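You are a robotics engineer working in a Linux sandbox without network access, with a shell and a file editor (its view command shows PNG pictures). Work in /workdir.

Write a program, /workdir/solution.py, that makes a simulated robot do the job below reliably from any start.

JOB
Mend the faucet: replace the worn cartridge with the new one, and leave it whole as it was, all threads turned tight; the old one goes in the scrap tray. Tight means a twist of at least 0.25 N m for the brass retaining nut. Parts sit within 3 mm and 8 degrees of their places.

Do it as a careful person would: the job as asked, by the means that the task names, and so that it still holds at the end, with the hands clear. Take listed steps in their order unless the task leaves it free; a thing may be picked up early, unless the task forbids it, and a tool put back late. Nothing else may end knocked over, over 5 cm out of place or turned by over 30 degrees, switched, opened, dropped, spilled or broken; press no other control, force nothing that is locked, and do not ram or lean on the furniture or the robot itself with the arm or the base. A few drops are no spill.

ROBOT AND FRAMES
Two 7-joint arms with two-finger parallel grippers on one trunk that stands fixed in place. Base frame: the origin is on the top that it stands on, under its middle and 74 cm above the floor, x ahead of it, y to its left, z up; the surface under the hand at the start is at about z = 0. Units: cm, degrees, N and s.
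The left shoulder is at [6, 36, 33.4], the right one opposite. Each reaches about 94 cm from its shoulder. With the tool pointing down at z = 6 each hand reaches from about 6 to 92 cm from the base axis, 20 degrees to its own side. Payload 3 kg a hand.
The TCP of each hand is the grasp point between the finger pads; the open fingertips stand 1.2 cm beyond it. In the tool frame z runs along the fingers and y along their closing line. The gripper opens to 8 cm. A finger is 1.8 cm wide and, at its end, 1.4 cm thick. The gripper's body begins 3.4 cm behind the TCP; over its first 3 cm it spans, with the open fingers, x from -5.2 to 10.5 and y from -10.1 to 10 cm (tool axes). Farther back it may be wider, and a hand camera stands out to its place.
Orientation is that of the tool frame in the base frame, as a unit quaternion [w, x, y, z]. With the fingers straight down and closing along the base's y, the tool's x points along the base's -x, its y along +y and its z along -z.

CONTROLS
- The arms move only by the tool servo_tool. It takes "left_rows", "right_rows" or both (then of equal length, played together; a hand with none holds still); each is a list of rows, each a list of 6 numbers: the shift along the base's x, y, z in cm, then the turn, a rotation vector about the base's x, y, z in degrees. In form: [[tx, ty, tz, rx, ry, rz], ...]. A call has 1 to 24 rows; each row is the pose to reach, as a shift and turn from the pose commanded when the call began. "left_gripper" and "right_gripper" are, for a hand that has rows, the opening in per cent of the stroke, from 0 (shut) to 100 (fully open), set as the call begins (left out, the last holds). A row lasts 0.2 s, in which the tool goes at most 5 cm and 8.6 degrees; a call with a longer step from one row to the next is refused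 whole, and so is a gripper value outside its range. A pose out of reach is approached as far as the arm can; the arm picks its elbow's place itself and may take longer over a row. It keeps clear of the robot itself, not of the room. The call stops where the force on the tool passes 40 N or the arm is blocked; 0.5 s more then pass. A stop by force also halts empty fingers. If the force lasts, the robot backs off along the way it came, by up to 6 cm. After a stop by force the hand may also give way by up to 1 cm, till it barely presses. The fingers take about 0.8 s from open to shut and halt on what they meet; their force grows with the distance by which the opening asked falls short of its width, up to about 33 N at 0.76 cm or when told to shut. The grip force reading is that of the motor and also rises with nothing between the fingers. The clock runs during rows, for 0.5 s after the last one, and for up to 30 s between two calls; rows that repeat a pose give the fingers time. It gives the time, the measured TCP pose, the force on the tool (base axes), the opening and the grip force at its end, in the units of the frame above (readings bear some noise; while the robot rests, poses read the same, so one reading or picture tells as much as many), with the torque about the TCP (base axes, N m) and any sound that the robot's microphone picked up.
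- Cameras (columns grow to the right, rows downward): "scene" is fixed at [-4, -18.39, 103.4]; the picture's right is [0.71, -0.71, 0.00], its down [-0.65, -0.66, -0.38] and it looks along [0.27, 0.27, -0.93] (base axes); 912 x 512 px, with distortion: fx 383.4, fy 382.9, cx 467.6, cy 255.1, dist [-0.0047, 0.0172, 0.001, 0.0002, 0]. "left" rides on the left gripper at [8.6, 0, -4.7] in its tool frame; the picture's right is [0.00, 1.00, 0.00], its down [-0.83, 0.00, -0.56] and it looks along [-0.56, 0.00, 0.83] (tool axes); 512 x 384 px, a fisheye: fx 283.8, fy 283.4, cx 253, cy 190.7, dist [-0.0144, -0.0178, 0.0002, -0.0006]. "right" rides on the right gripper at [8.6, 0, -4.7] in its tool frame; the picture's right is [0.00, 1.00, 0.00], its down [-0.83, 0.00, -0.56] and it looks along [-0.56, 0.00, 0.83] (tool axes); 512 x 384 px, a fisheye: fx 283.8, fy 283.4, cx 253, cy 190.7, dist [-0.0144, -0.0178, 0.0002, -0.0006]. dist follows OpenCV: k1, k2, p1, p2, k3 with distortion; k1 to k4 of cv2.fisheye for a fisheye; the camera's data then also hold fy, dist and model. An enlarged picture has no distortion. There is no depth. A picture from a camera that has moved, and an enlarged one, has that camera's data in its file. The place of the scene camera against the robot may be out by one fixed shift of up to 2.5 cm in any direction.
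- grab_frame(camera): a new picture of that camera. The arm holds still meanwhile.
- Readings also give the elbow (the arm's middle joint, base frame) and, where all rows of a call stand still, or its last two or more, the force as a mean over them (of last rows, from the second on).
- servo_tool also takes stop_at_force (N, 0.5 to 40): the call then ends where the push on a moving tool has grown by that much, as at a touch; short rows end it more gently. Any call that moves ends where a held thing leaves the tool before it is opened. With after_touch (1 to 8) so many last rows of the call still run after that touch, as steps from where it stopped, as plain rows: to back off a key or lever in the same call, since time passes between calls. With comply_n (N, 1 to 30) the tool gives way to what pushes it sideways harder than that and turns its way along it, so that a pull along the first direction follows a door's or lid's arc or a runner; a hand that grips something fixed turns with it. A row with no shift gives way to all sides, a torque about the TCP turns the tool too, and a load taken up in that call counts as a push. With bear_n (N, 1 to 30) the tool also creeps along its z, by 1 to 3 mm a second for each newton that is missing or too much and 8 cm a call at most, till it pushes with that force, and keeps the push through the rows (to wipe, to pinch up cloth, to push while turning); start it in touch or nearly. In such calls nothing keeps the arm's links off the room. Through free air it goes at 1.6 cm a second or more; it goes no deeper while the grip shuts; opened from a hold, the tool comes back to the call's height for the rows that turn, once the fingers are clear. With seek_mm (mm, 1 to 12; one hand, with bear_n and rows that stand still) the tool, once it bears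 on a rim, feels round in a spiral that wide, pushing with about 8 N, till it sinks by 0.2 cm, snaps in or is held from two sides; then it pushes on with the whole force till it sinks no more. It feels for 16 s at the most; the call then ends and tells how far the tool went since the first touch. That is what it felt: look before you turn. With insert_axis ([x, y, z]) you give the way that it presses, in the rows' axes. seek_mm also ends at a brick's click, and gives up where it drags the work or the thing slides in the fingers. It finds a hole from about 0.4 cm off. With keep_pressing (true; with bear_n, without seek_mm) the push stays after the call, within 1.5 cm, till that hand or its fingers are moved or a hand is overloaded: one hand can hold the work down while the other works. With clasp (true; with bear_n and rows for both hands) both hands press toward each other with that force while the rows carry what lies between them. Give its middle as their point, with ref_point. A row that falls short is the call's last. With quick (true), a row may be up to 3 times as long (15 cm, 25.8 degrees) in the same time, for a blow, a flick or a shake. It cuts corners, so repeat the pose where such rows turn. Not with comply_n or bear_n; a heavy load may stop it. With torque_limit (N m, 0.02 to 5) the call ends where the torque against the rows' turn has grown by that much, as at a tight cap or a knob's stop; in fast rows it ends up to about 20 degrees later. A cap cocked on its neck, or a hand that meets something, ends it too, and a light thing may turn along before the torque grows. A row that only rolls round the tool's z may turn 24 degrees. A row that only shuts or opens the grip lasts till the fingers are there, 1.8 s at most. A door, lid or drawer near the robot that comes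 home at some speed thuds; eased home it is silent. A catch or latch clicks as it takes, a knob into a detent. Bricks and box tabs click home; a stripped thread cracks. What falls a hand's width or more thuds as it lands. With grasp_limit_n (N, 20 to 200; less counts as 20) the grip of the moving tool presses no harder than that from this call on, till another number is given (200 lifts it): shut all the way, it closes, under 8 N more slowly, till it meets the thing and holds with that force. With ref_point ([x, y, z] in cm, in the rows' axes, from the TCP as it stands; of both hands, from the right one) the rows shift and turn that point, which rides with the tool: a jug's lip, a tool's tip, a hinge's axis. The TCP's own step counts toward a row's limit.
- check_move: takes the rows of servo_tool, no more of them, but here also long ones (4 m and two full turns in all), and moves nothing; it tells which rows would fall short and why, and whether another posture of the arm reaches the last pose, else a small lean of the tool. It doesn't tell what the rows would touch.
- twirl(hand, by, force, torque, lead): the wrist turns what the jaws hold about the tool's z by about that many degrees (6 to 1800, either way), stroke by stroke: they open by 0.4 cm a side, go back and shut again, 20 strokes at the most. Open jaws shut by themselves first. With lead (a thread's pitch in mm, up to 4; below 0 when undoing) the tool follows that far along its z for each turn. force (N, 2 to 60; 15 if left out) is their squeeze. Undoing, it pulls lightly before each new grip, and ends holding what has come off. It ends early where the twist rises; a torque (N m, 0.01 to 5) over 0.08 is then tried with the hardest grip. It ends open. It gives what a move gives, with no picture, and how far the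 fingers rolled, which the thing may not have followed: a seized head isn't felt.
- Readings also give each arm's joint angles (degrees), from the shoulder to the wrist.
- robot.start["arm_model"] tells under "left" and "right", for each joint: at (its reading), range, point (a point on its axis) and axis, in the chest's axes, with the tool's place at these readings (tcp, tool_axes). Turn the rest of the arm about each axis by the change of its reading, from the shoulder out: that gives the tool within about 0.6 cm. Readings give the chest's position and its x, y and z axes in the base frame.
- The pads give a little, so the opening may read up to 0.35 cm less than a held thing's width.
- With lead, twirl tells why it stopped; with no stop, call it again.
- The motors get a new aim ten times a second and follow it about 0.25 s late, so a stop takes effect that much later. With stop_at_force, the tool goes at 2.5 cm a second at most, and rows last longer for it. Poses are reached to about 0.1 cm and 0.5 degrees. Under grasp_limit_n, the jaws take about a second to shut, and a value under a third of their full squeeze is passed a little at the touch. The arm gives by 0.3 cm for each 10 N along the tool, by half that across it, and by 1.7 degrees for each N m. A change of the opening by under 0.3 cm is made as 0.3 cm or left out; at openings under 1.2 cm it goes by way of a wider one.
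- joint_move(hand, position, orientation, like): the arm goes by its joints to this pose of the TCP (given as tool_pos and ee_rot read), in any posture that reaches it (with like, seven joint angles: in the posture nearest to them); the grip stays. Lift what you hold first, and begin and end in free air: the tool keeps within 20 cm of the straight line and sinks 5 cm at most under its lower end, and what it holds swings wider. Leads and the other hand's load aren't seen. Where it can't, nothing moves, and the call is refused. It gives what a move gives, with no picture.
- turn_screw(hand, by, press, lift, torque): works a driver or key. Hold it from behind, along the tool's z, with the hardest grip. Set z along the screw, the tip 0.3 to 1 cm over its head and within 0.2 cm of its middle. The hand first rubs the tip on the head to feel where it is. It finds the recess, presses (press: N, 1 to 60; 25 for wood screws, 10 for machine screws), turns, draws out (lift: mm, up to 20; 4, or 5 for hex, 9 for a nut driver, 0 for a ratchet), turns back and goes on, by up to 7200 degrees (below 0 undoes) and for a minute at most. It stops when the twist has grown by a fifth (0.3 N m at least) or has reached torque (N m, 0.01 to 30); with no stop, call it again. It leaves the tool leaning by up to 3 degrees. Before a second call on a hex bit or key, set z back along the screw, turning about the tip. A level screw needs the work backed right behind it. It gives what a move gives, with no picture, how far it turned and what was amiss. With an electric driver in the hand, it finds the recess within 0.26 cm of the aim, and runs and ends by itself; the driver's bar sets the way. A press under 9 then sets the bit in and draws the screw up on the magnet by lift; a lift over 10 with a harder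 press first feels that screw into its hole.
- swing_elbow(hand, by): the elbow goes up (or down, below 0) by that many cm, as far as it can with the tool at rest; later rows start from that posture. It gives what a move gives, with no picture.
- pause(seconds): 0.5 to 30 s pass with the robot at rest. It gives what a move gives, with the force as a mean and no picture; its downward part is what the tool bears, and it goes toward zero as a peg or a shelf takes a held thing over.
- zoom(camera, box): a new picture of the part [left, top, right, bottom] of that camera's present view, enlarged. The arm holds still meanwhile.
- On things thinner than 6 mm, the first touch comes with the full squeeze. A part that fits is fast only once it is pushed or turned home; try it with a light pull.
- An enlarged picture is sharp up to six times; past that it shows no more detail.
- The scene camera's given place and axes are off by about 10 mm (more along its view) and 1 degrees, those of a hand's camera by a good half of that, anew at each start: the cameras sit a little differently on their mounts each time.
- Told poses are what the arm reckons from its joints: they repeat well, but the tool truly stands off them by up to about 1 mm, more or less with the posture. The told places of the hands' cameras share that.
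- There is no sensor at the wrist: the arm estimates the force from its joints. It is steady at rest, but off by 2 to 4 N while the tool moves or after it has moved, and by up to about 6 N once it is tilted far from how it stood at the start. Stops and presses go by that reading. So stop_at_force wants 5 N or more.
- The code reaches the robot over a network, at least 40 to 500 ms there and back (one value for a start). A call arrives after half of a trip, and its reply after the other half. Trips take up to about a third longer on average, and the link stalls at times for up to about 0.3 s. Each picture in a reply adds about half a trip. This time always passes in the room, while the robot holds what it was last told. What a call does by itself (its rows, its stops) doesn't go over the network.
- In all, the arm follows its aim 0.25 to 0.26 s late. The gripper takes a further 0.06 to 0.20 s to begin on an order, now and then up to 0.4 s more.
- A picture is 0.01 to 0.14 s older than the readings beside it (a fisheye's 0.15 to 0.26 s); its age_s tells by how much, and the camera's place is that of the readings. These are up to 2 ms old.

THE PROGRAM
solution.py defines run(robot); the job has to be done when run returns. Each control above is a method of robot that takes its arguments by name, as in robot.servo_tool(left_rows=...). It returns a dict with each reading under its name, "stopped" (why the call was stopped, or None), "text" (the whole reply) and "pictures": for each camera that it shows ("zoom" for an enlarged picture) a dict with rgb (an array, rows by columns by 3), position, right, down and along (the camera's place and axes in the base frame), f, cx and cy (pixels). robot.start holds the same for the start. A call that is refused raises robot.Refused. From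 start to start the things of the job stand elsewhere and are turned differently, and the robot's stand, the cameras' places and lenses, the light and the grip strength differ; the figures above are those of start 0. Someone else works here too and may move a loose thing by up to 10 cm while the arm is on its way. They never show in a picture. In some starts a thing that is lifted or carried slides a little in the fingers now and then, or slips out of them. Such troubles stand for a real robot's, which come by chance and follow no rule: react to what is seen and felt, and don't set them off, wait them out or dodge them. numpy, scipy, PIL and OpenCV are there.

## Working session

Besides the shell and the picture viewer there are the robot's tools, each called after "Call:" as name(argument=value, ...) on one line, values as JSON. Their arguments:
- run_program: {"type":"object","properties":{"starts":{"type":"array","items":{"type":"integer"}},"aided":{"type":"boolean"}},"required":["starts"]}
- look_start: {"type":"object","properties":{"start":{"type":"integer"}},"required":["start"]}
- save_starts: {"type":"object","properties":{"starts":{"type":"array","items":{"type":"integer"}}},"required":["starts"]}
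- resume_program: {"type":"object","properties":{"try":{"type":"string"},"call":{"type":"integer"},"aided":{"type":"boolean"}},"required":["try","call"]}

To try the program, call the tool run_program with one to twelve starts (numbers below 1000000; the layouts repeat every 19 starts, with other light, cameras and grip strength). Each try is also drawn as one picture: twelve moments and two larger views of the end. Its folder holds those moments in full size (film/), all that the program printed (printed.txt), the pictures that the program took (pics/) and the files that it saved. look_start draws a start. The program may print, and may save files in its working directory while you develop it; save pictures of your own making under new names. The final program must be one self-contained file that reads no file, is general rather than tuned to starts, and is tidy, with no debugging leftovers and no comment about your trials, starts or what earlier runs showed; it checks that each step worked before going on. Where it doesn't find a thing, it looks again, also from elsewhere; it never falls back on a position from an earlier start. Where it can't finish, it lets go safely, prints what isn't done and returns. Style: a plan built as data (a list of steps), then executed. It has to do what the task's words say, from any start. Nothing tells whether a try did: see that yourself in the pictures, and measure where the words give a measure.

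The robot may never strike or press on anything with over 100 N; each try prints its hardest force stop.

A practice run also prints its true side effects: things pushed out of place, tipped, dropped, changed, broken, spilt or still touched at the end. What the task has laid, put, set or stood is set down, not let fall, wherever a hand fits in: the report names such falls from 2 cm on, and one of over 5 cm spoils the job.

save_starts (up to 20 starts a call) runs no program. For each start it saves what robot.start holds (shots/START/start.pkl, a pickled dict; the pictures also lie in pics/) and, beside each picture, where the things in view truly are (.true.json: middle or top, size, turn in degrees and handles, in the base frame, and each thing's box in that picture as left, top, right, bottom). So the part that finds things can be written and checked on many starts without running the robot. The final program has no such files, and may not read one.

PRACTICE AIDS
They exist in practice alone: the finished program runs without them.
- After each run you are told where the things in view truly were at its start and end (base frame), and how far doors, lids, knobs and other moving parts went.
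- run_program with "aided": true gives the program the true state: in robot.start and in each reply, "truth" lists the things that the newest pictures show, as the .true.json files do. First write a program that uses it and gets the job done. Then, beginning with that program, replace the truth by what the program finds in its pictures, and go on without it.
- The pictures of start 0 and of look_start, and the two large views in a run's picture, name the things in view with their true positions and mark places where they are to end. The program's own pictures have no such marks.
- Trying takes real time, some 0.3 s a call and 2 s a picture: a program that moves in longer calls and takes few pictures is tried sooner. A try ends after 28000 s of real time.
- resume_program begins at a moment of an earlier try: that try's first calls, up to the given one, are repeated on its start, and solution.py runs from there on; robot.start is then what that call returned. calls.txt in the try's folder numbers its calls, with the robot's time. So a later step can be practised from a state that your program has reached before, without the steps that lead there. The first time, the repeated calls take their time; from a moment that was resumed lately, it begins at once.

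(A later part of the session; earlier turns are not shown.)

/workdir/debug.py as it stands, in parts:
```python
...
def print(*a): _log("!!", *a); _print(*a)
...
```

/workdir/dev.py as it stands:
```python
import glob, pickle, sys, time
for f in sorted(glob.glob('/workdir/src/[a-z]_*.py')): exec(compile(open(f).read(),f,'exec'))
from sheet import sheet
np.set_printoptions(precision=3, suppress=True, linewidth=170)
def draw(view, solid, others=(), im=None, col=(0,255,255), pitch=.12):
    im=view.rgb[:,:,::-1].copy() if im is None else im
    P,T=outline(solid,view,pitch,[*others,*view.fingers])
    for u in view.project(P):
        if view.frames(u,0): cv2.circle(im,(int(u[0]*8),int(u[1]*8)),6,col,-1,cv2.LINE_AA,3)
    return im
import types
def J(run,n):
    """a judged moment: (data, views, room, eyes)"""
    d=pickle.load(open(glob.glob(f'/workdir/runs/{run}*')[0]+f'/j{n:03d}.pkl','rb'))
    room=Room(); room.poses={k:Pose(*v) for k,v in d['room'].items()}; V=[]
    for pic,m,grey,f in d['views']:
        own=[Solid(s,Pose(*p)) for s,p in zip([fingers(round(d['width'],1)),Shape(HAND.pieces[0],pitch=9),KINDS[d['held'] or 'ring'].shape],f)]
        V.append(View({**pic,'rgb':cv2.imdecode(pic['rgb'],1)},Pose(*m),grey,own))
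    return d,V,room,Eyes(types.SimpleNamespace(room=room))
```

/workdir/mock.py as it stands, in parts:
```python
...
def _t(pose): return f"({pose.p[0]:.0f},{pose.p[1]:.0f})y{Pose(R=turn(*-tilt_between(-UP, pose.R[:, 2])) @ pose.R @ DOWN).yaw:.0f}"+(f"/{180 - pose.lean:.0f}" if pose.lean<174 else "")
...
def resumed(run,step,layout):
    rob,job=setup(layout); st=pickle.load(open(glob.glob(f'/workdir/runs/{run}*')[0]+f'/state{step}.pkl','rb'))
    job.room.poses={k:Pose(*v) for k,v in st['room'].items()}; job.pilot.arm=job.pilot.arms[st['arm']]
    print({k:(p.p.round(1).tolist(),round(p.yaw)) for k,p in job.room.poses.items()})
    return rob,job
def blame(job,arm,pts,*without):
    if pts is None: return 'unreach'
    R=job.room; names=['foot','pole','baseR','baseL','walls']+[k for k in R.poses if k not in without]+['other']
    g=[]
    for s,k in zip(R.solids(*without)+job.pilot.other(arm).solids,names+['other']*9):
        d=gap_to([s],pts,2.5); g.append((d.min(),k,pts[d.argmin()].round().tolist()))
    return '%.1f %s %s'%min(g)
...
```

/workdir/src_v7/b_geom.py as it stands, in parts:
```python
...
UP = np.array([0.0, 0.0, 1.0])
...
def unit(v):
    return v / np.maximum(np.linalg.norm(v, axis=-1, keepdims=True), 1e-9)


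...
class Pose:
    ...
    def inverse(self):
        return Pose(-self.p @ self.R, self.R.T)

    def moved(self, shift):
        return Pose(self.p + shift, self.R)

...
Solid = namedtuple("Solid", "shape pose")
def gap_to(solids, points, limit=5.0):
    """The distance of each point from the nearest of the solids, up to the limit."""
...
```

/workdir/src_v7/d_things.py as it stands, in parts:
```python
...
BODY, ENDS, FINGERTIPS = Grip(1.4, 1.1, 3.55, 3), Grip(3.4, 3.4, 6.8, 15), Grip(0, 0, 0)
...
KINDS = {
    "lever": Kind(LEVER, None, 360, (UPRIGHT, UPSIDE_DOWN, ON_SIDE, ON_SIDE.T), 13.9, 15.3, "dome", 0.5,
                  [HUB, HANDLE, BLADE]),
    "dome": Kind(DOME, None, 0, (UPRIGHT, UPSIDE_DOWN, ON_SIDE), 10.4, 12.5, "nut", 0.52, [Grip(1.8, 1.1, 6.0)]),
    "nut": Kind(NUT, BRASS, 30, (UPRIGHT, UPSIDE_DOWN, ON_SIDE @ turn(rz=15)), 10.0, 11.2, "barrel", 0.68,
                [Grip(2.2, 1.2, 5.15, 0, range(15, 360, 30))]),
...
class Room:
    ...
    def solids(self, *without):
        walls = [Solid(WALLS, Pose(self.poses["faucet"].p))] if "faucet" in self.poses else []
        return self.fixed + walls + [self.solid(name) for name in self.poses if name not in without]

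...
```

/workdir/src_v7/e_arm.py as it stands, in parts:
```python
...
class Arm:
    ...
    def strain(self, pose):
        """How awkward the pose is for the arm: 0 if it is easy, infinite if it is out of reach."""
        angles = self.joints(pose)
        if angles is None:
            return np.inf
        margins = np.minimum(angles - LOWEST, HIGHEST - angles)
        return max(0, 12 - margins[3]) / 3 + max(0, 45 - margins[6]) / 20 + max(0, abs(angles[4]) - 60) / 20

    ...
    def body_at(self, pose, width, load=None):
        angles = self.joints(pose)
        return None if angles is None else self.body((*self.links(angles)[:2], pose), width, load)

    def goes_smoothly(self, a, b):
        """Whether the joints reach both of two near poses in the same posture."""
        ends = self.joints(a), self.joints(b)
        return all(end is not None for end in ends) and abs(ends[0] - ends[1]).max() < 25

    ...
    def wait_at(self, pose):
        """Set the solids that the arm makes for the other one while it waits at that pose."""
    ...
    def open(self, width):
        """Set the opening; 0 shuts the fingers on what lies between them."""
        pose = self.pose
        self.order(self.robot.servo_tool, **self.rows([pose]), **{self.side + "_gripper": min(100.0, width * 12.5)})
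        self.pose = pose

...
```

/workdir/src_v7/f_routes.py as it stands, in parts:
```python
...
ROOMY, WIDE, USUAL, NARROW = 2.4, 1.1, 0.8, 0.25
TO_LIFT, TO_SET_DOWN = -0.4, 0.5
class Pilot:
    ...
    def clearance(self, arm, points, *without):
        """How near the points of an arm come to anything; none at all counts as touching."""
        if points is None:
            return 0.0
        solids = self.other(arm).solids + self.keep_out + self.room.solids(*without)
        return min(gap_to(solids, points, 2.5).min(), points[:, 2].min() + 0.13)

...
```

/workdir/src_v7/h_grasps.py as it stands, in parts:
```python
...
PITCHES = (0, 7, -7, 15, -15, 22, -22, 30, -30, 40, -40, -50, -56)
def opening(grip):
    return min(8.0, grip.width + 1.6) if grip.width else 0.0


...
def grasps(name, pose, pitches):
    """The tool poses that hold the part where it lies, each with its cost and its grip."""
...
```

View /workdir/runs/051_start172/film.png

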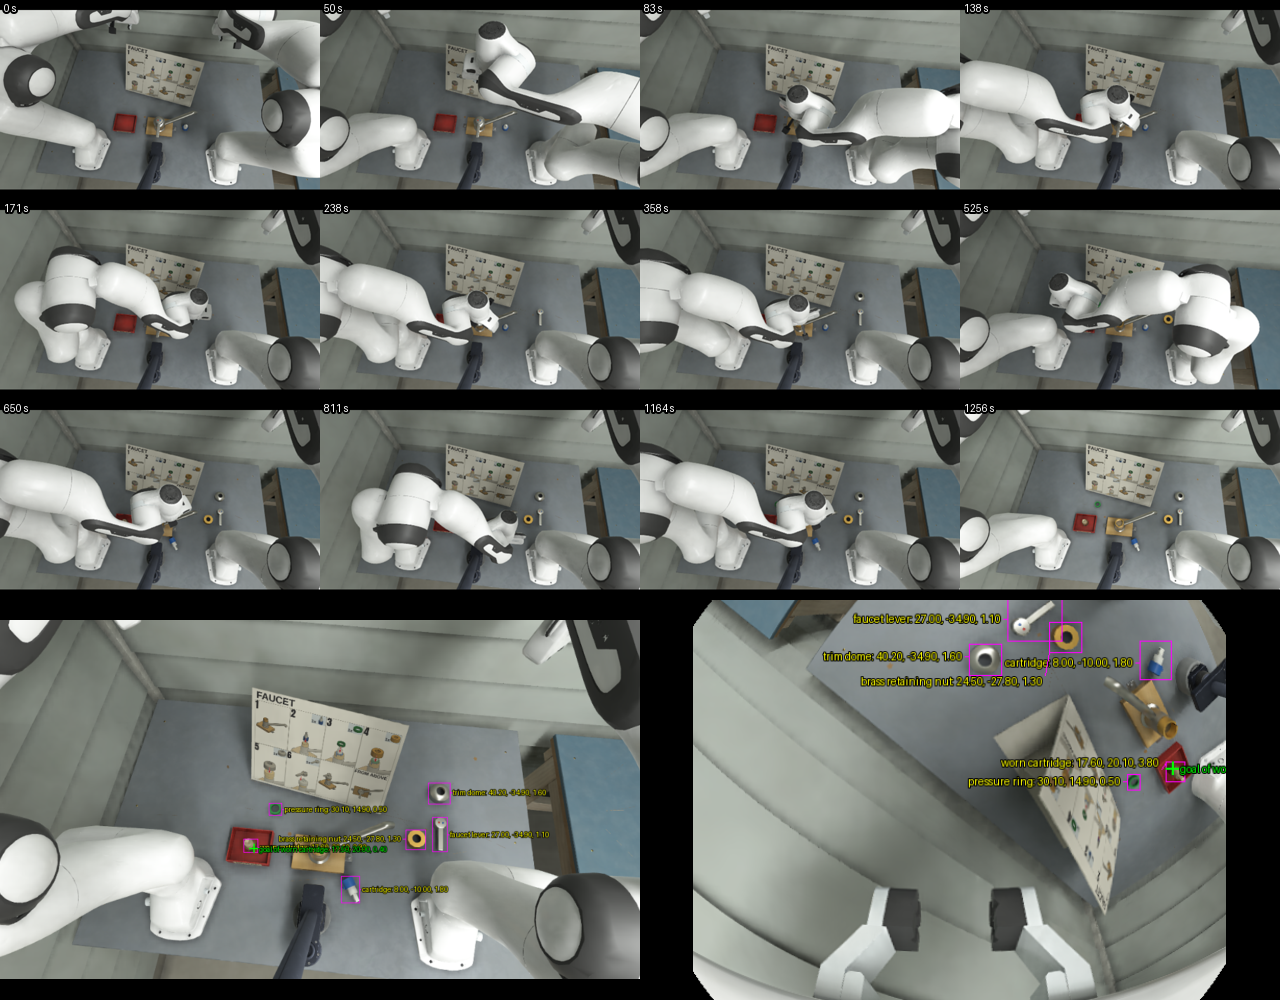

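```bash
cd /workdir; d=runs/051_start172; awk '$1>=215 {printf "%s:%s:%s ", $1, int($2), substr($4,1,5)}' $d/calls.txt | fold -w 220 | head -40; echo; ls $d/pics | grep png | tr '\n' ' ' | cut -c1-1800; python3 - <<'EOF'
from PIL import Image, ImageDraw
import glob
ds = sorted(glob.glob('/workdir/runs/051_*'))
W,H=480,350
sheet = Image.new('RGB',(W*3,H*4))
for i,d in enumerate(ds):
    f = sorted(glob.glob(d+'/film/*.png'))[-1]
    im = Image.open(f).convert('RGB')
    w,h = im.size
    im = im.crop((int(w*.17),int(h*.12),int(w*.78),int(h*.92))).resize((W,H),Image.LANCZOS)
    ImageDraw.Draw(im).text((4,4),d[-8:],fill=(255,255,0))
    sheet.paste(im,((i%3)*W,(i//3)*H))
sheet.save('/workdir/v/end051.png')
EOF
```

```text
215:417:pause 216:417:zoom 217:420:servo 218:422:servo 219:423:servo 220:425:servo 221:426:pause 222:426:zoom 223:427:check 224:428:joint 225:431:joint 226:431:check 227:434:joint 228:435:pause 229:435:grab_ 230:446:chec
k 231:447:check 232:448:servo 233:448:check 234:449:joint 235:451:joint 236:452:joint 237:453:pause 238:453:zoom 239:455:servo 240:457:servo 241:458:servo 242:460:servo 243:462:servo 244:462:check 245:464:joint 246:465:j
oint 247:466:joint 248:468:pause 249:468:zoom 250:473:servo 251:478:servo 252:479:servo 253:482:servo 254:483:servo 255:488:servo 256:489:servo 257:490:pause 258:490:zoom 259:490:check 260:491:joint 261:492:joint 262:493
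:joint 263:494:pause 264:495:grab_ 265:525:check 266:528:joint 267:529:check 268:553:check 269:554:servo 270:554:check 271:557:joint 272:558:joint 273:561:servo 274:562:pause 275:562:zoom 276:563:servo 277:564:servo 278:
566:servo 279:571:servo 280:573:servo 281:574:servo 282:575:servo 283:575:check 284:577:joint 285:578:pause 286:578:zoom 287:580:check 288:583:joint 289:584:joint 290:585:pause 291:586:zoom 292:586:check 293:587:joint 29
4:590:joint 295:591:pause 296:591:zoom 297:606:check 298:607:servo 299:607:check 300:610:joint 301:611:joint 302:612:pause 303:612:zoom 304:614:servo 305:616:servo 306:618:servo 307:623:servo 308:625:servo 309:628:servo 
310:630:servo 311:631:servo 312:631:check 313:633:joint 314:635:joint 315:636:joint 316:637:pause 317:638:zoom 318:640:check 319:641:joint 320:642:joint 321:643:joint 322:645:pause 323:645:zoom 324:645:check 325:646:join
t 326:649:joint 327:650:joint 328:651:pause 329:652:zoom 330:667:check 331:668:servo 332:668:check 333:672:joint 334:673:joint 335:674:pause 336:674:zoom 337:676:servo 338:678:servo 339:680:servo 340:684:servo 341:687:se
rvo 342:688:servo 343:689:servo 344:690:check 345:691:joint 346:694:joint 347:695:joint 348:696:pause 349:696:zoom 350:698:check 351:699:joint 352:700:joint 353:702:joint 354:703:pause 355:703:zoom 356:703:check 357:704:
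joint 358:707:joint 359:708:joint 360:709:pause 361:709:zoom 362:729:check 363:730:servo 364:731:check 365:731:joint 366:736:joint 367:737:joint 368:738:pause 369:738:zoom 370:739:servo 371:742:servo 372:744:servo 373:74
8:servo 374:750:servo 375:751:servo 376:752:servo 377:753:check 378:755:joint 379:757:joint 380:758:joint 381:759:pause 382:760:zoom 383:761:check 384:762:joint 385:764:joint 386:765:joint 387:766:pause 388:766:zoom 389:
767:check 390:768:joint 391:771:joint 392:772:joint 393:773:pause 394:773:zoom 395:791:check 396:792:servo 397:793:check 398:794:joint 399:798:joint 400:799:joint 401:800:pause 402:800:zoom 403:802:servo 404:804:servo 40
5:806:servo 406:810:servo 407:812:servo 408:814:servo 409:815:servo 410:816:check 411:817:joint 412:820:joint 413:821:joint 414:822:pause 415:822:zoom 416:825:check 417:826:joint 418:827:joint 419:829:joint 420:830:pause
 421:830:zoom 422:830:check 423:831:joint 424:834:joint 425:835:joint 426:837:pause 427:837:zoom 428:856:check 429:857:servo 430:857:check 431:861:joint 432:862:joint 433:863:pause 434:863:zoom 435:865:servo 436:867:serv
o 437:869:servo 438:873:servo 439:875:servo 440:876:servo 441:878:servo 442:878:check 443:880:joint 444:882:joint 445:883:joint 446:884:pause 447:884:zoom 448:887:check 449:888:joint 450:889:joint 451:891:joint 452:892:p
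ause 453:892:zoom 454:892:check 455:893:joint 456:896:joint 457:897:joint 458:899:pause 459:899:zoom 460:918:check 461:919:servo 462:919:check 463:923:joint 464:924:joint 465:925:pause 466:925:zoom 467:927:servo 468:929:
servo 469:931:servo 470:936:servo 471:938:servo 472:942:servo 473:943:servo 474:944:servo 475:945:check 476:946:joint 477:949:joint 478:950:joint 479:951:pause 480:951:zoom 481:953:check 482:954:joint 483:955:joint 484:9
57:joint 485:958:pause 486:958:zoom 487:958:check 488:959:joint 489:962:joint 490:963:joint 491:964:pause 492:964:zoom 493:980:check 494:981:servo 495:981:check 496:985:joint 497:986:joint 498:988:pause 499:988:zoom 500:
989:servo 501:991:servo 502:993:servo 503:998:servo 504:1001:servo 505:1004:servo 506:1005:servo 507:1006:servo 508:1007:check 509:1008:joint 510:1011:joint 511:1012:joint 512:1013:pause 513:1013:zoom 514:1015:check 515:
1016:joint 516:1017:joint 517:1019:joint 518:1020:pause 519:1020:zoom 520:1021:check 521:1022:joint 522:1025:joint 523:1026:joint 524:1027:pause 525:1027:zoom 526:1043:check 527:1045:servo 528:1045:check 529:1046:joint 5
30:1050:joint 531:1051:joint 532:1052:pause 533:1052:zoom 534:1054:servo 535:1056:servo 536:1058:servo 537:1063:servo 538:1065:servo 539:1068:servo 540:1069:servo 541:1071:servo 542:1071:check 543:1073:joint 544:1075:joi
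nt 545:1076:joint 546:1077:pause 547:1078:zoom 548:1079:check 549:1080:joint 550:1082:joint 551:1083:joint 552:1084:pause 553:1085:zoom 554:1085:check 555:1086:joint 556:1089:joint 557:1090:joint 558:1091:pause 559:1091:
zoom 560:1105:check 561:1106:servo 562:1106:check 563:1110:joint 564:1111:joint 565:1112:pause 566:1112:zoom 567:1113:servo 568:1116:servo 569:1118:servo 570:1123:servo 571:1125:servo 572:1128:servo 573:1130:servo 574:11
31:servo 575:1132:check 576:1133:joint 577:1136:joint 578:1137:joint 579:1138:pause 580:1138:zoom 581:1140:check 582:1141:joint 583:1142:joint 584:1143:pause 585:1144:zoom 586:1144:check 587:1145:joint 588:1148:joint 589
:1149:pause 590:1149:zoom 591:1162:check 592:1163:servo 593:1164:check 594:1168:joint 595:1169:joint 596:1170:pause 597:1170:zoom 598:1171:servo 599:1174:servo 600:1175:servo 601:1180:servo 602:1183:servo 603:1186:servo 
604:1187:servo 605:1188:servo 606:1189:check 607:1190:joint 608:1193:joint 609:1194:joint 610:1195:pause 611:1195:zoom 612:1197:check 613:1198:joint 614:1199:joint 615:1201:joint 616:1202:pause 617:1202:zoom 618:1202:che
ck 619:1203:joint 620:1206:joint 621:1207:joint 622:1208:pause 623:1209:zoom 624:1224:check 625:1225:servo 626:1226:check 627:1226:joint 628:1231:joint 629:1232:joint 630:1233:pause 631:1233:zoom 632:1234:servo 633:1237:
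servo 634:1239:servo 635:1244:servo 636:1246:servo 637:1249:servo 638:1250:servo 639:1252:servo 640:1252:check 641:1255:joint 
000_left.png 000_right.png 000_scene.png 008_right.png 012_right.png 016_right.png 022_right.png 027_zoom.png 031_zoom.png 036_zoom.png 040_zoom.png 045_zoom.png 050_zoom.png 055_zoom.png 059_zoom.png 064_zoom.png 068_zoom.png 076_left.png 080_zoom.png 084_zoom.png 089_zoom.png 093_zoom.png 098_zoom.png 102_zoom.png 107_zoom.png 111_zoom.png 116_zoom.png 120_zoom.png 125_zoom.png 132_zoom.png 142_zoom.png 155_zoom.png 162_zoom.png 172_zoom.png 184_zoom.png 191_zoom.png 201_zoom.png 218_zoom.png 225_zoom.png 234_zoom.png 246_zoom.png 253_zoom.png 260_right.png 270_zoom.png 281_zoom.png 291_zoom.png 297_right.png 310_zoom.png 321_zoom.png 327_zoom.png 332_zoom.png 339_zoom.png 354_zoom.png 360_zoom.png 367_zoom.png 374_zoom.png 388_zoom.png 394_zoom.png 400_zoom.png 409_zoom.png 422_zoom.png 428_zoom.png 435_zoom.png 443_zoom.png 457_zoom.png 463_zoom.png 469_zoom.png 477_zoom.png 490_zoom.png 496_zoom.png 502_zoom.png 510_zoom.png 524_zoom.png 530_zoom.png 536_zoom.png 544_zoom.png 558_zoom.png 564_zoom.png 570_zoom.png 579_zoom.png 593_zoom.png 599_zoom.png 605_zoom.png 613_zoom.png 627_zoom.png 632_zoom.png 637_zoom.png 645_zoom.png 659_zoom.png 665_zoom.png 671_zoom.png 680_zoom.png 
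```

View /workdir/v/end051.png

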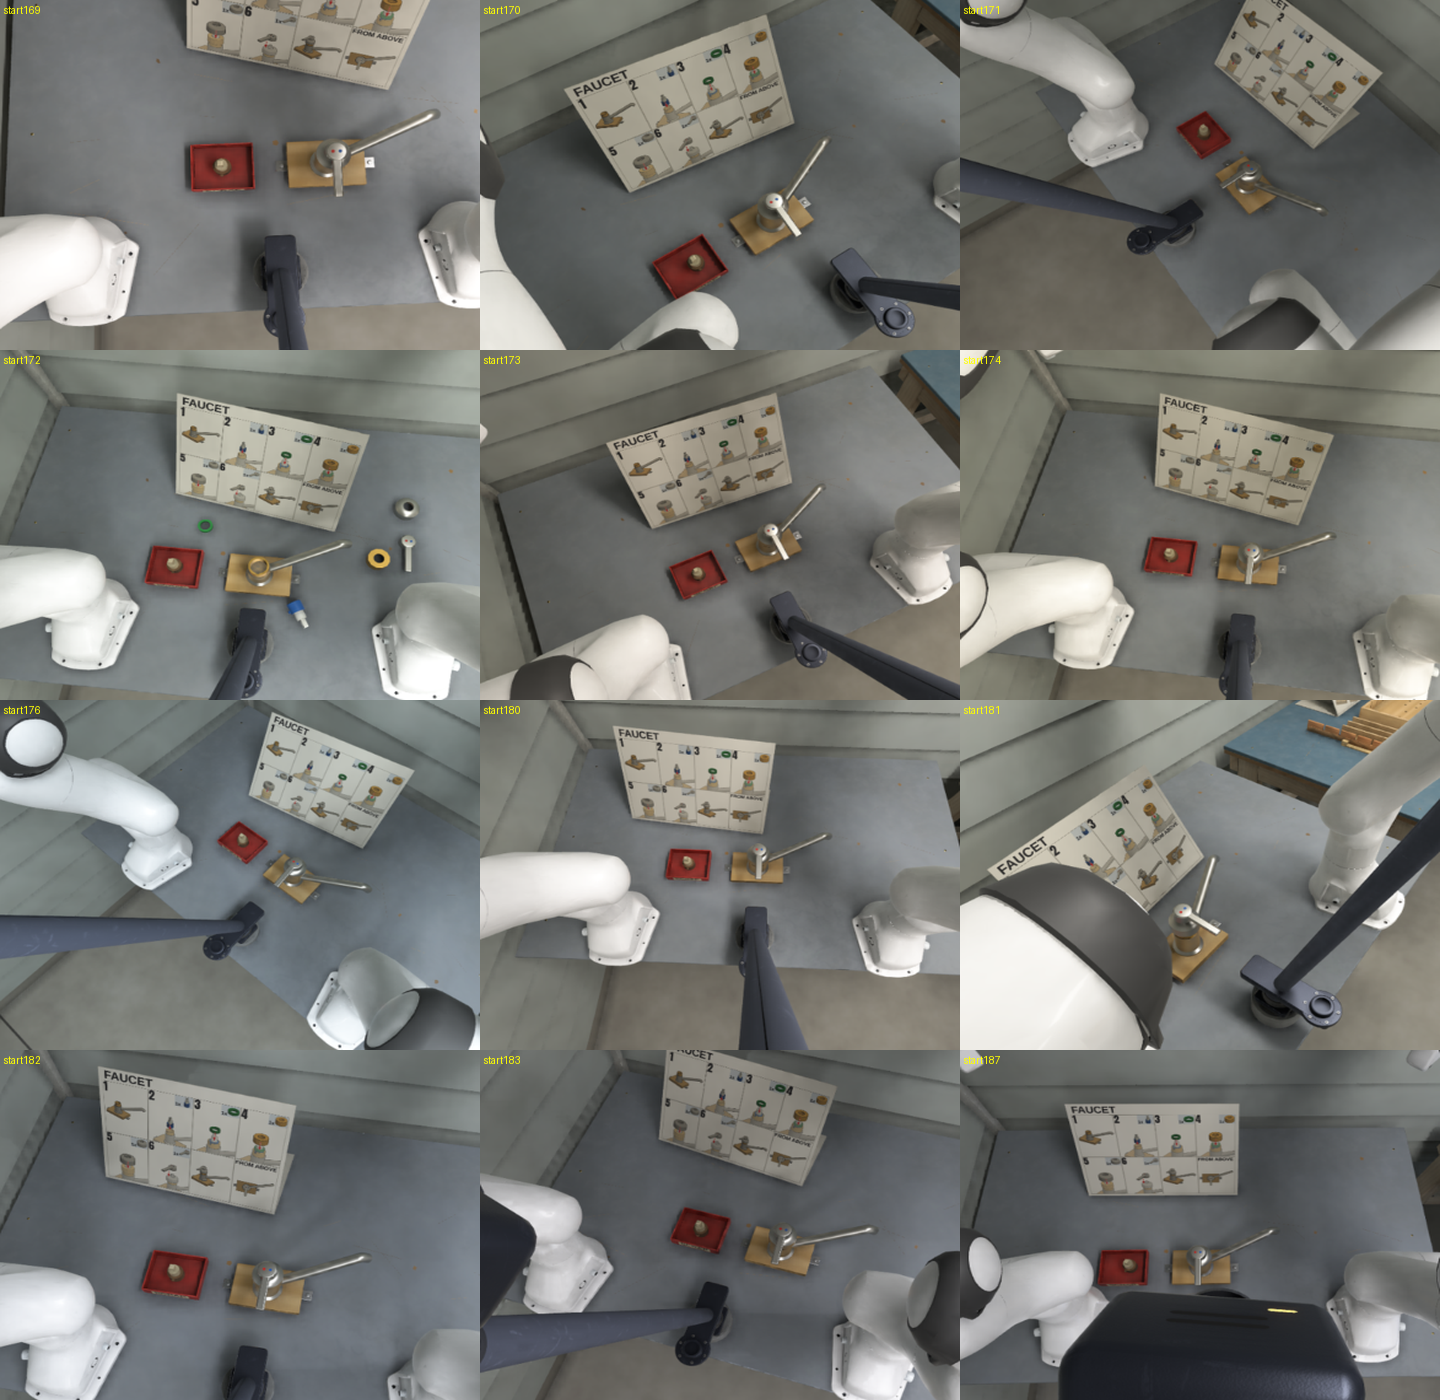

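```bash
cd /workdir; cat mock.py | cut -c1-220; grep -n "plan\|STEP 10\|!!\|check:" runs/048_start134/log.txt | cut -c1-190 | sed -n 1,22p; python3 - <<'EOF'
from PIL import Image, ImageDraw
d='/workdir/runs/051_start172/pics/'
n=['132_zoom','310_zoom','321_zoom','327_zoom','339_zoom','354_zoom','374_zoom','409_zoom']
s=Image.new('RGB',(4*320,2*320))
for i,k in enumerate(n):
    im=Image.open(d+k+'.png').convert('RGB').resize((320,320)); ImageDraw.Draw(im).text((3,3),k,fill=(255,255,0)); s.paste(im,(i%4*320,i//4*320))
s.save('/workdir/v/a.png')
EOF
OMP_NUM_THREADS=1 timeout 100 python3 mock.py 1 | cut -c1-400
```

```text
"""kinematic stand-in for the robot and the eyes: tests the planning only"""
from dev import *
import json
class Refused(Exception): pass
class Mock:
    Refused=Refused
    def __init__(s,n):
        s.start=pickle.load(open(f'/workdir/shots/{n}/start.pkl','rb')); s.r={k:v for k,v in s.start.items() if k!='pictures'}; s.calls=0; s.time=0; s.job=None
    def arm(s,h): return next(a for a in s.job.pilot.arms if a.side==h)
    def put(s,h,P):
        a=s.arm(h); q=a.joints(P); x,y,z,w=Rotation.from_matrix(P.R).as_quat(); s.calls+=1
        if q is None: getattr(s,'note',print)('   MOCK: out of reach',h,P.p); q=a.angles
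        s.time+=.8+abs(q-a.angles).max()/35
        s.r={**s.r,h+'_tool_pos':P.p.tolist(),h+'_ee_rot':[w,x,y,z],h+'_joint angles':q.tolist(),'stopped':None,'text':'','heard':None}
        return s.r
    def servo_tool(s,**a):
        h='left' if 'left_rows' in a else 'right'; rows=a[h+'_rows']; arm=s.arm(h); row=vec(*rows[-1]); P=Pose(arm.pose.p+row[:3],turn(*row[3:])@arm.pose.R); stopped=None
        if 'stop_at_force' in a and a['stop_at_force']<7 and np.allclose(rows[-1],rows[-2] if len(rows)>1 else rows[-1]): P=P.moved((1.85 if arm.held and not s.job.room.poses['faucet'].local(P.p)[2]>9 else .45)*UP); stop
        r=s.put(h,P)
        if h+'_gripper' in a: r[h+'_width']=max(a[h+'_gripper']/12.5,arm.gripped or 0) if a[h+'_gripper']==0 else a[h+'_gripper']/12.5
        r['stopped']=stopped; r['heard']='snap'
        return r
    def joint_move(s,hand,position,orientation,like):
        w,x,y,z=orientation; return s.put(hand,Pose(position,Rotation.from_quat([x,y,z,w]).as_matrix()))
    def pause(s,seconds): return s.r
    def check_move(s,**a): s.calls+=1; return {'text':'every row is in reach'}
    def twirl(s,hand,by,**a): return {**s.r,'stopped':'it has come off its thread' if by<0 else 'rose to the torque'}
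def truth(n):
    T={}
    for f in glob.glob(f'/workdir/shots/{n}/pics/*.true.json'):
        d=json.load(open(f))
        for t in (d if isinstance(d,list) else d.get('things',d.get('truth',[]))): T[t['name']]=t
    return T
def setup(n):
    rob=Mock(n); job=Job(rob); rob.job=job; T=truth(n); R=job.room
    F=vec(*T['trim dome']['centre'])*[1,1,0]
    R.poses['faucet']=Pose(F); R.poses['tray']=Pose(F+[0,20,0]); job.assemble(); R.poses['lever']*=Pose(R=turn(ry=-4))
    t=T['leaflet']; R.poses['leaflet']=Pose(vec(*t['centre'])*[1,1,0],turn(rz=t['yaw']+90))
    t=T['cartridge']; R.poses['new cartridge']=Pose(vec(*t['centre'])*[1,1,0],turn(rz=t['yaw']+90))
    job.eyes.check=lambda *a,**k:True; job.eyes.measure_load=lambda:True; job.eyes.judge=lambda v,n,g,*a:Match(g[0],1)
    job.eyes.find_tray=lambda:None; job.eyes.locate=lambda name,last:R.poses.update({name:R.seat(name)})
    job.pilot.arms[1].choose_rest(max(38,F[1]+38)); job.make_way(None)
    return rob,job
def _t(pose): return f"({pose.p[0]:.0f},{pose.p[1]:.0f})y{Pose(R=turn(*-tilt_between(-UP, pose.R[:, 2])) @ pose.R @ DOWN).yaw:.0f}"+(f"/{180 - pose.lean:.0f}" if pose.lean<174 else "")
_tr=Planner.transfer
def _tr2(self,name,goals,*a,**k):
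    t0=time.time(); t=_tr(self,name,goals,*a,**k); dt=time.time()-t0
    print(f"| {name[:3]}"+(f" {dt:.0f}s" if dt>5 else ""),t and f"{t.arm.side[0].upper()}{'n' if t.grip is NECK else ''} "+(_t(t.pick)+">" if 'cart' in name else '')+_t(t.place),end=' '); return t
Planner.transfer=_tr2
def resumed(run,step,layout):
    rob,job=setup(layout); st=pickle.load(open(glob.glob(f'/workdir/runs/{run}*')[0]+f'/state{step}.pkl','rb'))
    job.room.poses={k:Pose(*v) for k,v in st['room'].items()}; job.pilot.arm=job.pilot.arms[st['arm']]
    print({k:(p.p.round(1).tolist(),round(p.yaw)) for k,p in job.room.poses.items()})
    return rob,job
def blame(job,arm,pts,*without):
    if pts is None: return 'unreach'
    R=job.room; names=['foot','pole','baseR','baseL','walls']+[k for k in R.poses if k not in without]+['other']
    g=[]
    for s,k in zip(R.solids(*without)+job.pilot.other(arm).solids,names+['other']*9):
        d=gap_to([s],pts,2.5); g.append((d.min(),k,pts[d.argmin()].round().tolist()))
    return '%.1f %s %s'%min(g)
if __name__=='__main__':
    for n in map(int,sys.argv[1:]):
        rob,job=setup(n); print('L',n,end=' '); job.pilot.arm=job.pilot.arms[1]
        for step in PLAN[5:]:
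            if not carry_out(job,step): print('  FAILED',step.text); break
        print('calls',rob.calls,flush=True)
21:[116 388s]  plan lever (2 calls): left w3.8 pick [17.4   0.04 15.3 ] y179 l4 -> [ 30.  -35.    1.4] y179 l0
35:[142 476s]  plan dome (2 calls): left w6.0 pick [17.49  0.04 12.2 ] y149 l0 -> [ 40.  -35.    1.8] y149 l0
46:[168 560s]  plan nut (2 calls): left w5.15 pick [17.49  0.04 12.2 ] y164 l0 -> [ 25.  -27.5   2.2] y119 l0
60:[199 871s]  plan ring (2 calls): left w3.6 pick [17.49  0.04 12.52] y-151 l0 -> [30.   15.    1.42] y-151 l0
72:[232 974s]  plan worn cartridge (2 calls): right w1.0 pick [17.49  0.04 14.6 ] y179 l0 -> [17.5  20.1   6.37] y134 l0
81:[255 1040s] STEP 10 put in the new cartridge
82:[255 1050s]  plan new cartridge (0 calls): None
83:[259 1123s]  plan new cartridge (4 calls): None
86:[267 1157s] !! put in the new cartridge: the new cartridge isn't where it was
94:[285 1203s]  plan new cartridge (2 calls): left w1.0 pick [ 18.49 -14.79   6.2 ] y-149 l7 -> [17.49  0.04 14.7 ] y179 l7
120:[322 1343s]  plan ring (4 calls): right w3.6 pick [30.01 14.89  1.43] y119 l0 -> [17.49  0.04 12.52] y119 l0
144:[356 1430s]  plan nut (4 calls): left w5.15 pick [ 25.   -27.52   2.21] y-61 l0 -> [17.49  0.04 12.2 ] y164 l0
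168:[389 1531s]  plan nut (2 calls): left w5.15 pick [17.54 -0.14 12.69] y-43 l1 -> [17.54 -0.14 12.69] y-43 l0
174:[411 1735s]  plan dome (2 calls): left w6.0 pick [ 40.01 -35.02   1.8 ] y-121 l0 -> [17.49  0.04 12.2 ] y-121 l0
199:[444 1837s]  plan lever (2 calls): left w3.8 pick [ 30.   -35.05   1.4 ] y178 l0 -> [17.49  0.04 15.3 ] y179 l0
241:[479 1955s] !! The faucet is mended.
L 1 | lev L (30,-35)y180 | dom L (40,-35)y165 | nut L (25,-28)y120 | rin L (50,30)y-105 | wor 12s R (18,0)y90>(18,20)y90 | new L (18,-15)y-148/7>(18,0)y180/7 | rin L (18,0)y-165 | nut L (18,0)y-15 | nut L (18,0)y-45 | dom L (18,0)y-75 | lev L (18,0)y180 calls 237
```

View /workdir/v/a.png

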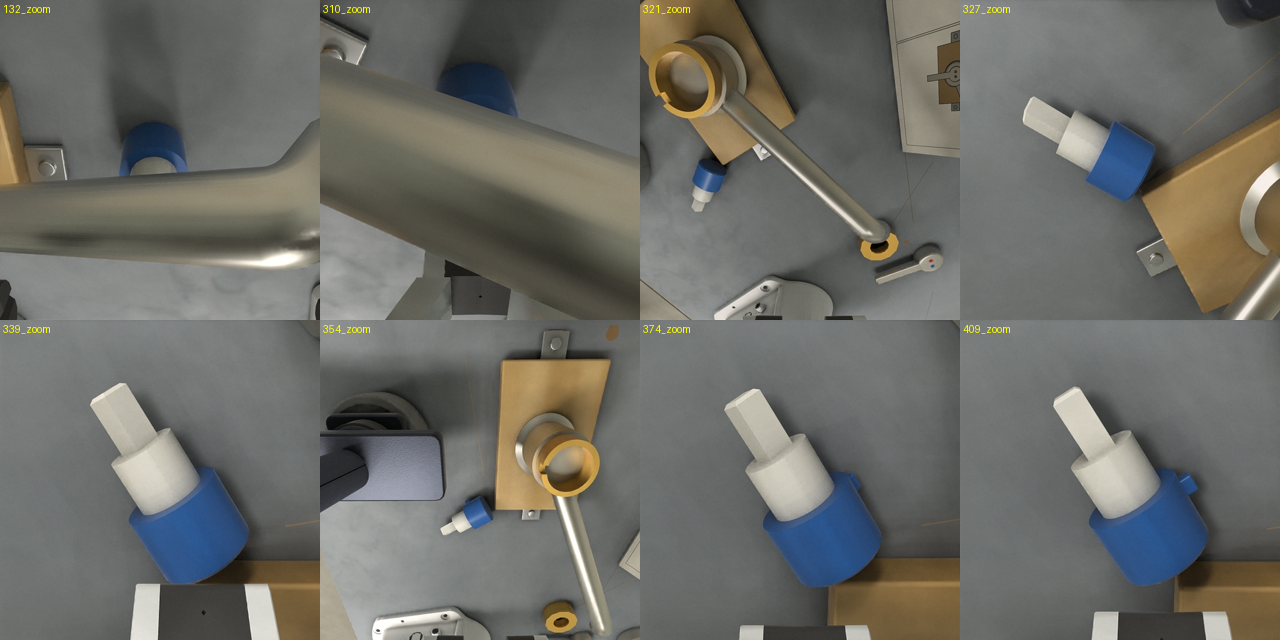

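```bash
cd /workdir; cat > t_l1.py <<'EOF'
from mock import *
rob,job=resumed('048_start134',10,1)
P=job.pilot; R=job.room; name='new cartridge'; pose=R.poses[name]
for arm in P.arms: arm.wait_at(arm.rest)
def why(arm,pose_t,width,grasp):
    shape=KINDS[name].shape; around=[Solid(shape,pose_t*grasp)]; res=[]
    across=unit(np.cross(UP,pose_t.R[:,1]))
    slants=[-pose_t.R[:,2]]*int(pose_t.R[2,2]>-0.97)+[unit(UP+across),unit(UP-across)]
    for out in [UP]+slants:
        for rise in np.arange(0,24,1.0):
            here=pose_t.moved(rise*out); hand=arm.body_at(here,width); gap=P.clearance(arm,hand,name)
            if gap<NARROW: res.append(f"r{rise:.0f} {blame(job,arm,hand,name)}"); break
            if not arm.goes_smoothly(here,here.moved(2*out)): res.append(f"r{rise:.0f} rough"); break
            free=gap_to(around,hand).min(); carried=gap_to(R.solids(name),(here*grasp)(shape.skin),2.5).min()
            if free<.15: res.append(f"r{rise:.0f} free"); break
            if rise and carried<TO_LIFT: res.append(f"r{rise:.0f} carried {carried:.1f}"); break
            if rise>=4 and min(gap,carried,free)>WIDE: res.append(f"OK r{rise:.0f}"); break
    return res
rows=[]
for arm,(cost,grip,pick) in product(P.arms,grasps(name,pose,PITCHES)):
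    if grip is ENDS or grip is BODY or arm.strain(pick)==np.inf: continue
    g=P.clearance(arm,arm.body_at(pick,opening(grip)),name)
    if g>-0.15: rows.append((g,arm,grip,pick))
from mock import _t
for g,arm,grip,pick in sorted(rows,key=lambda r:-r[0])[:26]:
    print(f"{g:.2f}",arm.side,grip.width,_t(pick),why(arm,pick,opening(grip),pick.inverse()*pose))
EOF
OMP_NUM_THREADS=1 timeout 80 python3 t_l1.py | cut -c1-230; sed -n 81,95p runs/048_start134/log.txt | cut -c1-200
```

```text
{'faucet': ([17.5, 0.0, 0.0], -1), 'tray': ([17.5, 20.1, -0.1], 180), 'leaflet': ([45.0, 1.6, 0.0], -10), 'barrel': ([17.5, 0.0, 0.0], -1), 'new cartridge': ([18.5, -14.8, 0.0], 33), 'lever': ([30.0, -35.1, -0.0], -2), 'dome': ([4
1.70 right 1.0 (18,-15)y-147/22 ['r0 rough', 'r0 rough', 'r3 -0.1 faucet [24.0, -19.0, 12.0]', 'r0 rough']
1.15 right 1.0 (18,-15)y33/22 ['r0 rough', 'r0 rough', 'r0 rough', 'r0 rough']
1.13 left 2.3 (18,-15)y-177/40 ['OK r4', 'r3 -0.2 pole [-2.0, -1.0, 26.0]', 'r3 0.2 faucet [20.0, -10.0, 8.0]', 'r2 0.2 pole [-1.0, -1.0, 25.0]']
1.10 right 2.3 (18,-15)y3/30 ['r0 rough', 'r0 rough', 'r0 rough', 'r0 rough']
1.00 right 1.0 (18,-15)y-147/15 ['r1 rough', 'r0 rough', 'r2 0.0 faucet [24.0, -19.0, 12.0]', 'r0 rough']
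0.50 right 2.3 (18,-15)y18/22 ['r0 rough', 'r0 rough', 'r0 rough', 'r1 -0.1 faucet [23.0, -15.0, 11.0]']
0.33 right 2.3 (18,-15)y-147/15 ['r3 rough', 'r2 rough', 'r1 0.2 faucet [24.0, -19.0, 11.0]', 'r1 0.2 faucet [24.0, -13.0, 11.0]']
0.19 right 2.3 (18,-15)y33/22 ['r0 0.2 faucet [22.0, -15.0, 11.0]', 'r0 0.2 faucet [22.0, -15.0, 11.0]', 'r0 0.2 faucet [22.0, -15.0, 11.0]', 'r0 0.2 faucet [22.0, -15.0, 11.0]']
0.18 right 2.3 (18,-15)y3/22 ['r0 0.2 faucet [21.0, -13.0, 11.0]', 'r0 0.2 faucet [21.0, -13.0, 11.0]', 'r0 0.2 faucet [21.0, -13.0, 11.0]', 'r0 0.2 faucet [21.0, -13.0, 11.0]']
0.16 right 2.3 (18,-15)y-147/22 ['r0 0.2 faucet [24.0, -13.0, 11.0]', 'r0 0.2 faucet [24.0, -13.0, 11.0]', 'r0 0.2 faucet [24.0, -13.0, 11.0]', 'r0 0.2 faucet [24.0, -13.0, 11.0]']
0.13 right 1.0 (18,-15)y-147/7 ['r0 0.1 faucet [24.0, -19.0, 12.0]', 'r0 0.1 faucet [24.0, -19.0, 12.0]', 'r0 0.1 faucet [24.0, -19.0, 12.0]']
0.13 left 1.0 (18,-15)y-147/7 ['r0 0.1 faucet [24.0, -19.0, 12.0]', 'r0 0.1 faucet [24.0, -19.0, 12.0]', 'r0 0.1 faucet [24.0, -19.0, 12.0]']
0.13 left 2.3 (18,-15)y-147/15 ['r0 0.1 other [11.0, -23.0, 30.0]', 'r0 0.1 other [11.0, -23.0, 30.0]', 'r0 0.1 other [11.0, -23.0, 30.0]', 'r0 0.1 other [11.0, -23.0, 30.0]']
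-0.05 left 2.3 (18,-15)y-147/30 ['r0 -0.0 other [8.0, -24.0, 29.0]', 'r0 -0.0 other [8.0, -24.0, 29.0]', 'r0 -0.0 other [8.0, -24.0, 29.0]', 'r0 -0.0 other [8.0, -24.0, 29.0]']
-0.05 left 1.0 (18,-15)y-147/15 ['r0 -0.0 other [11.0, -23.0, 32.0]', 'r0 -0.0 other [11.0, -23.0, 32.0]', 'r0 -0.0 other [11.0, -23.0, 32.0]', 'r0 -0.0 other [11.0, -23.0, 32.0]']
-0.09 right 2.3 (18,-15)y-162/15 ['r0 -0.1 faucet [23.0, -14.0, 12.0]', 'r0 -0.1 faucet [23.0, -14.0, 12.0]', 'r0 -0.1 faucet [23.0, -14.0, 12.0]', 'r0 -0.1 faucet [23.0, -14.0, 12.0]']
-0.09 left 2.3 (18,-15)y-162/15 ['r0 -0.1 faucet [23.0, -14.0, 12.0]', 'r0 -0.1 faucet [23.0, -14.0, 12.0]', 'r0 -0.1 faucet [23.0, -14.0, 12.0]', 'r0 -0.1 faucet [23.0, -14.0, 12.0]']
-0.14 right 2.3 (18,-15)y168/40 ['r0 -0.1 faucet [18.0, -4.0, 7.0]', 'r0 -0.1 faucet [18.0, -4.0, 7.0]', 'r0 -0.1 faucet [18.0, -4.0, 7.0]', 'r0 -0.1 faucet [18.0, -4.0, 7.0]']
-0.14 right 2.3 (18,-15)y-12/40 ['r0 -0.1 faucet [18.0, -4.0, 7.0]', 'r0 -0.1 faucet [18.0, -4.0, 7.0]', 'r0 -0.1 faucet [18.0, -4.0, 7.0]', 'r0 -0.1 faucet [18.0, -4.0, 7.0]']
-0.14 left 2.3 (18,-15)y168/40 ['r0 -0.1 faucet [18.0, -4.0, 7.0]', 'r0 -0.1 faucet [18.0, -4.0, 7.0]', 'r0 -0.1 faucet [18.0, -4.0, 7.0]', 'r0 -0.1 faucet [18.0, -4.0, 7.0]']
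[255 1040s] STEP 10 put in the new cartridge
[255 1050s]  plan new cartridge (0 calls): None
[259 1123s]  plan new cartridge (4 calls): None
[261 1144s]    servo_tool left p=[45.05, 38.01, 55.0] F=[1.0, -2.2, 0.3] Tz=0.04 w=0.0   
[267 1157s]   j051 new cartridge: [ 18.41 -14.79   0.  ] y32.6 l0.0 sup 0.47 
[267 1157s] !! put in the new cartridge: the new cartridge isn't where it was
[274 1170s]   j052 new cartridge: [ 18.51 -14.94  -0.08] y29.5 l1.6 sup 0.85 
[274 1170s]   j053 new cartridge: [ 18.87 -13.1    1.99] y95.4 l94.3 sup 0.38 
[274 1171s]   j054 new cartridge: [ 18.6  -16.18   1.98] y-169.1 l95.2 sup 0.33 
[283 1191s]   j055 new cartridge: [ 18.52 -14.84  -0.1 ] y31.0 l0.6 sup 0.87 
[283 1192s]   j056 new cartridge: [ 17.17 -14.38   1.29] y-32.3 l88.3 sup 0.33 
[283 1193s]   j057 new cartridge: [ 17.14 -14.43   1.36] y69.8 l88.8 sup 0.32 
[283 1193s]   j058 new cartridge: [ 18.49 -14.79  -0.01] y31.2 l0.0 sup 0.75 
[285 1203s]  plan new cartridge (2 calls): left w1.0 pick [ 18.49 -14.79   6.2 ] y-149 l7 -> [17.49  0.04 14.7 ] y179 l7
[292 1217s]   j059 new cartridge: [ 18.42 -14.8    0.  ] y31.2 l0.0 sup 0.56 
```

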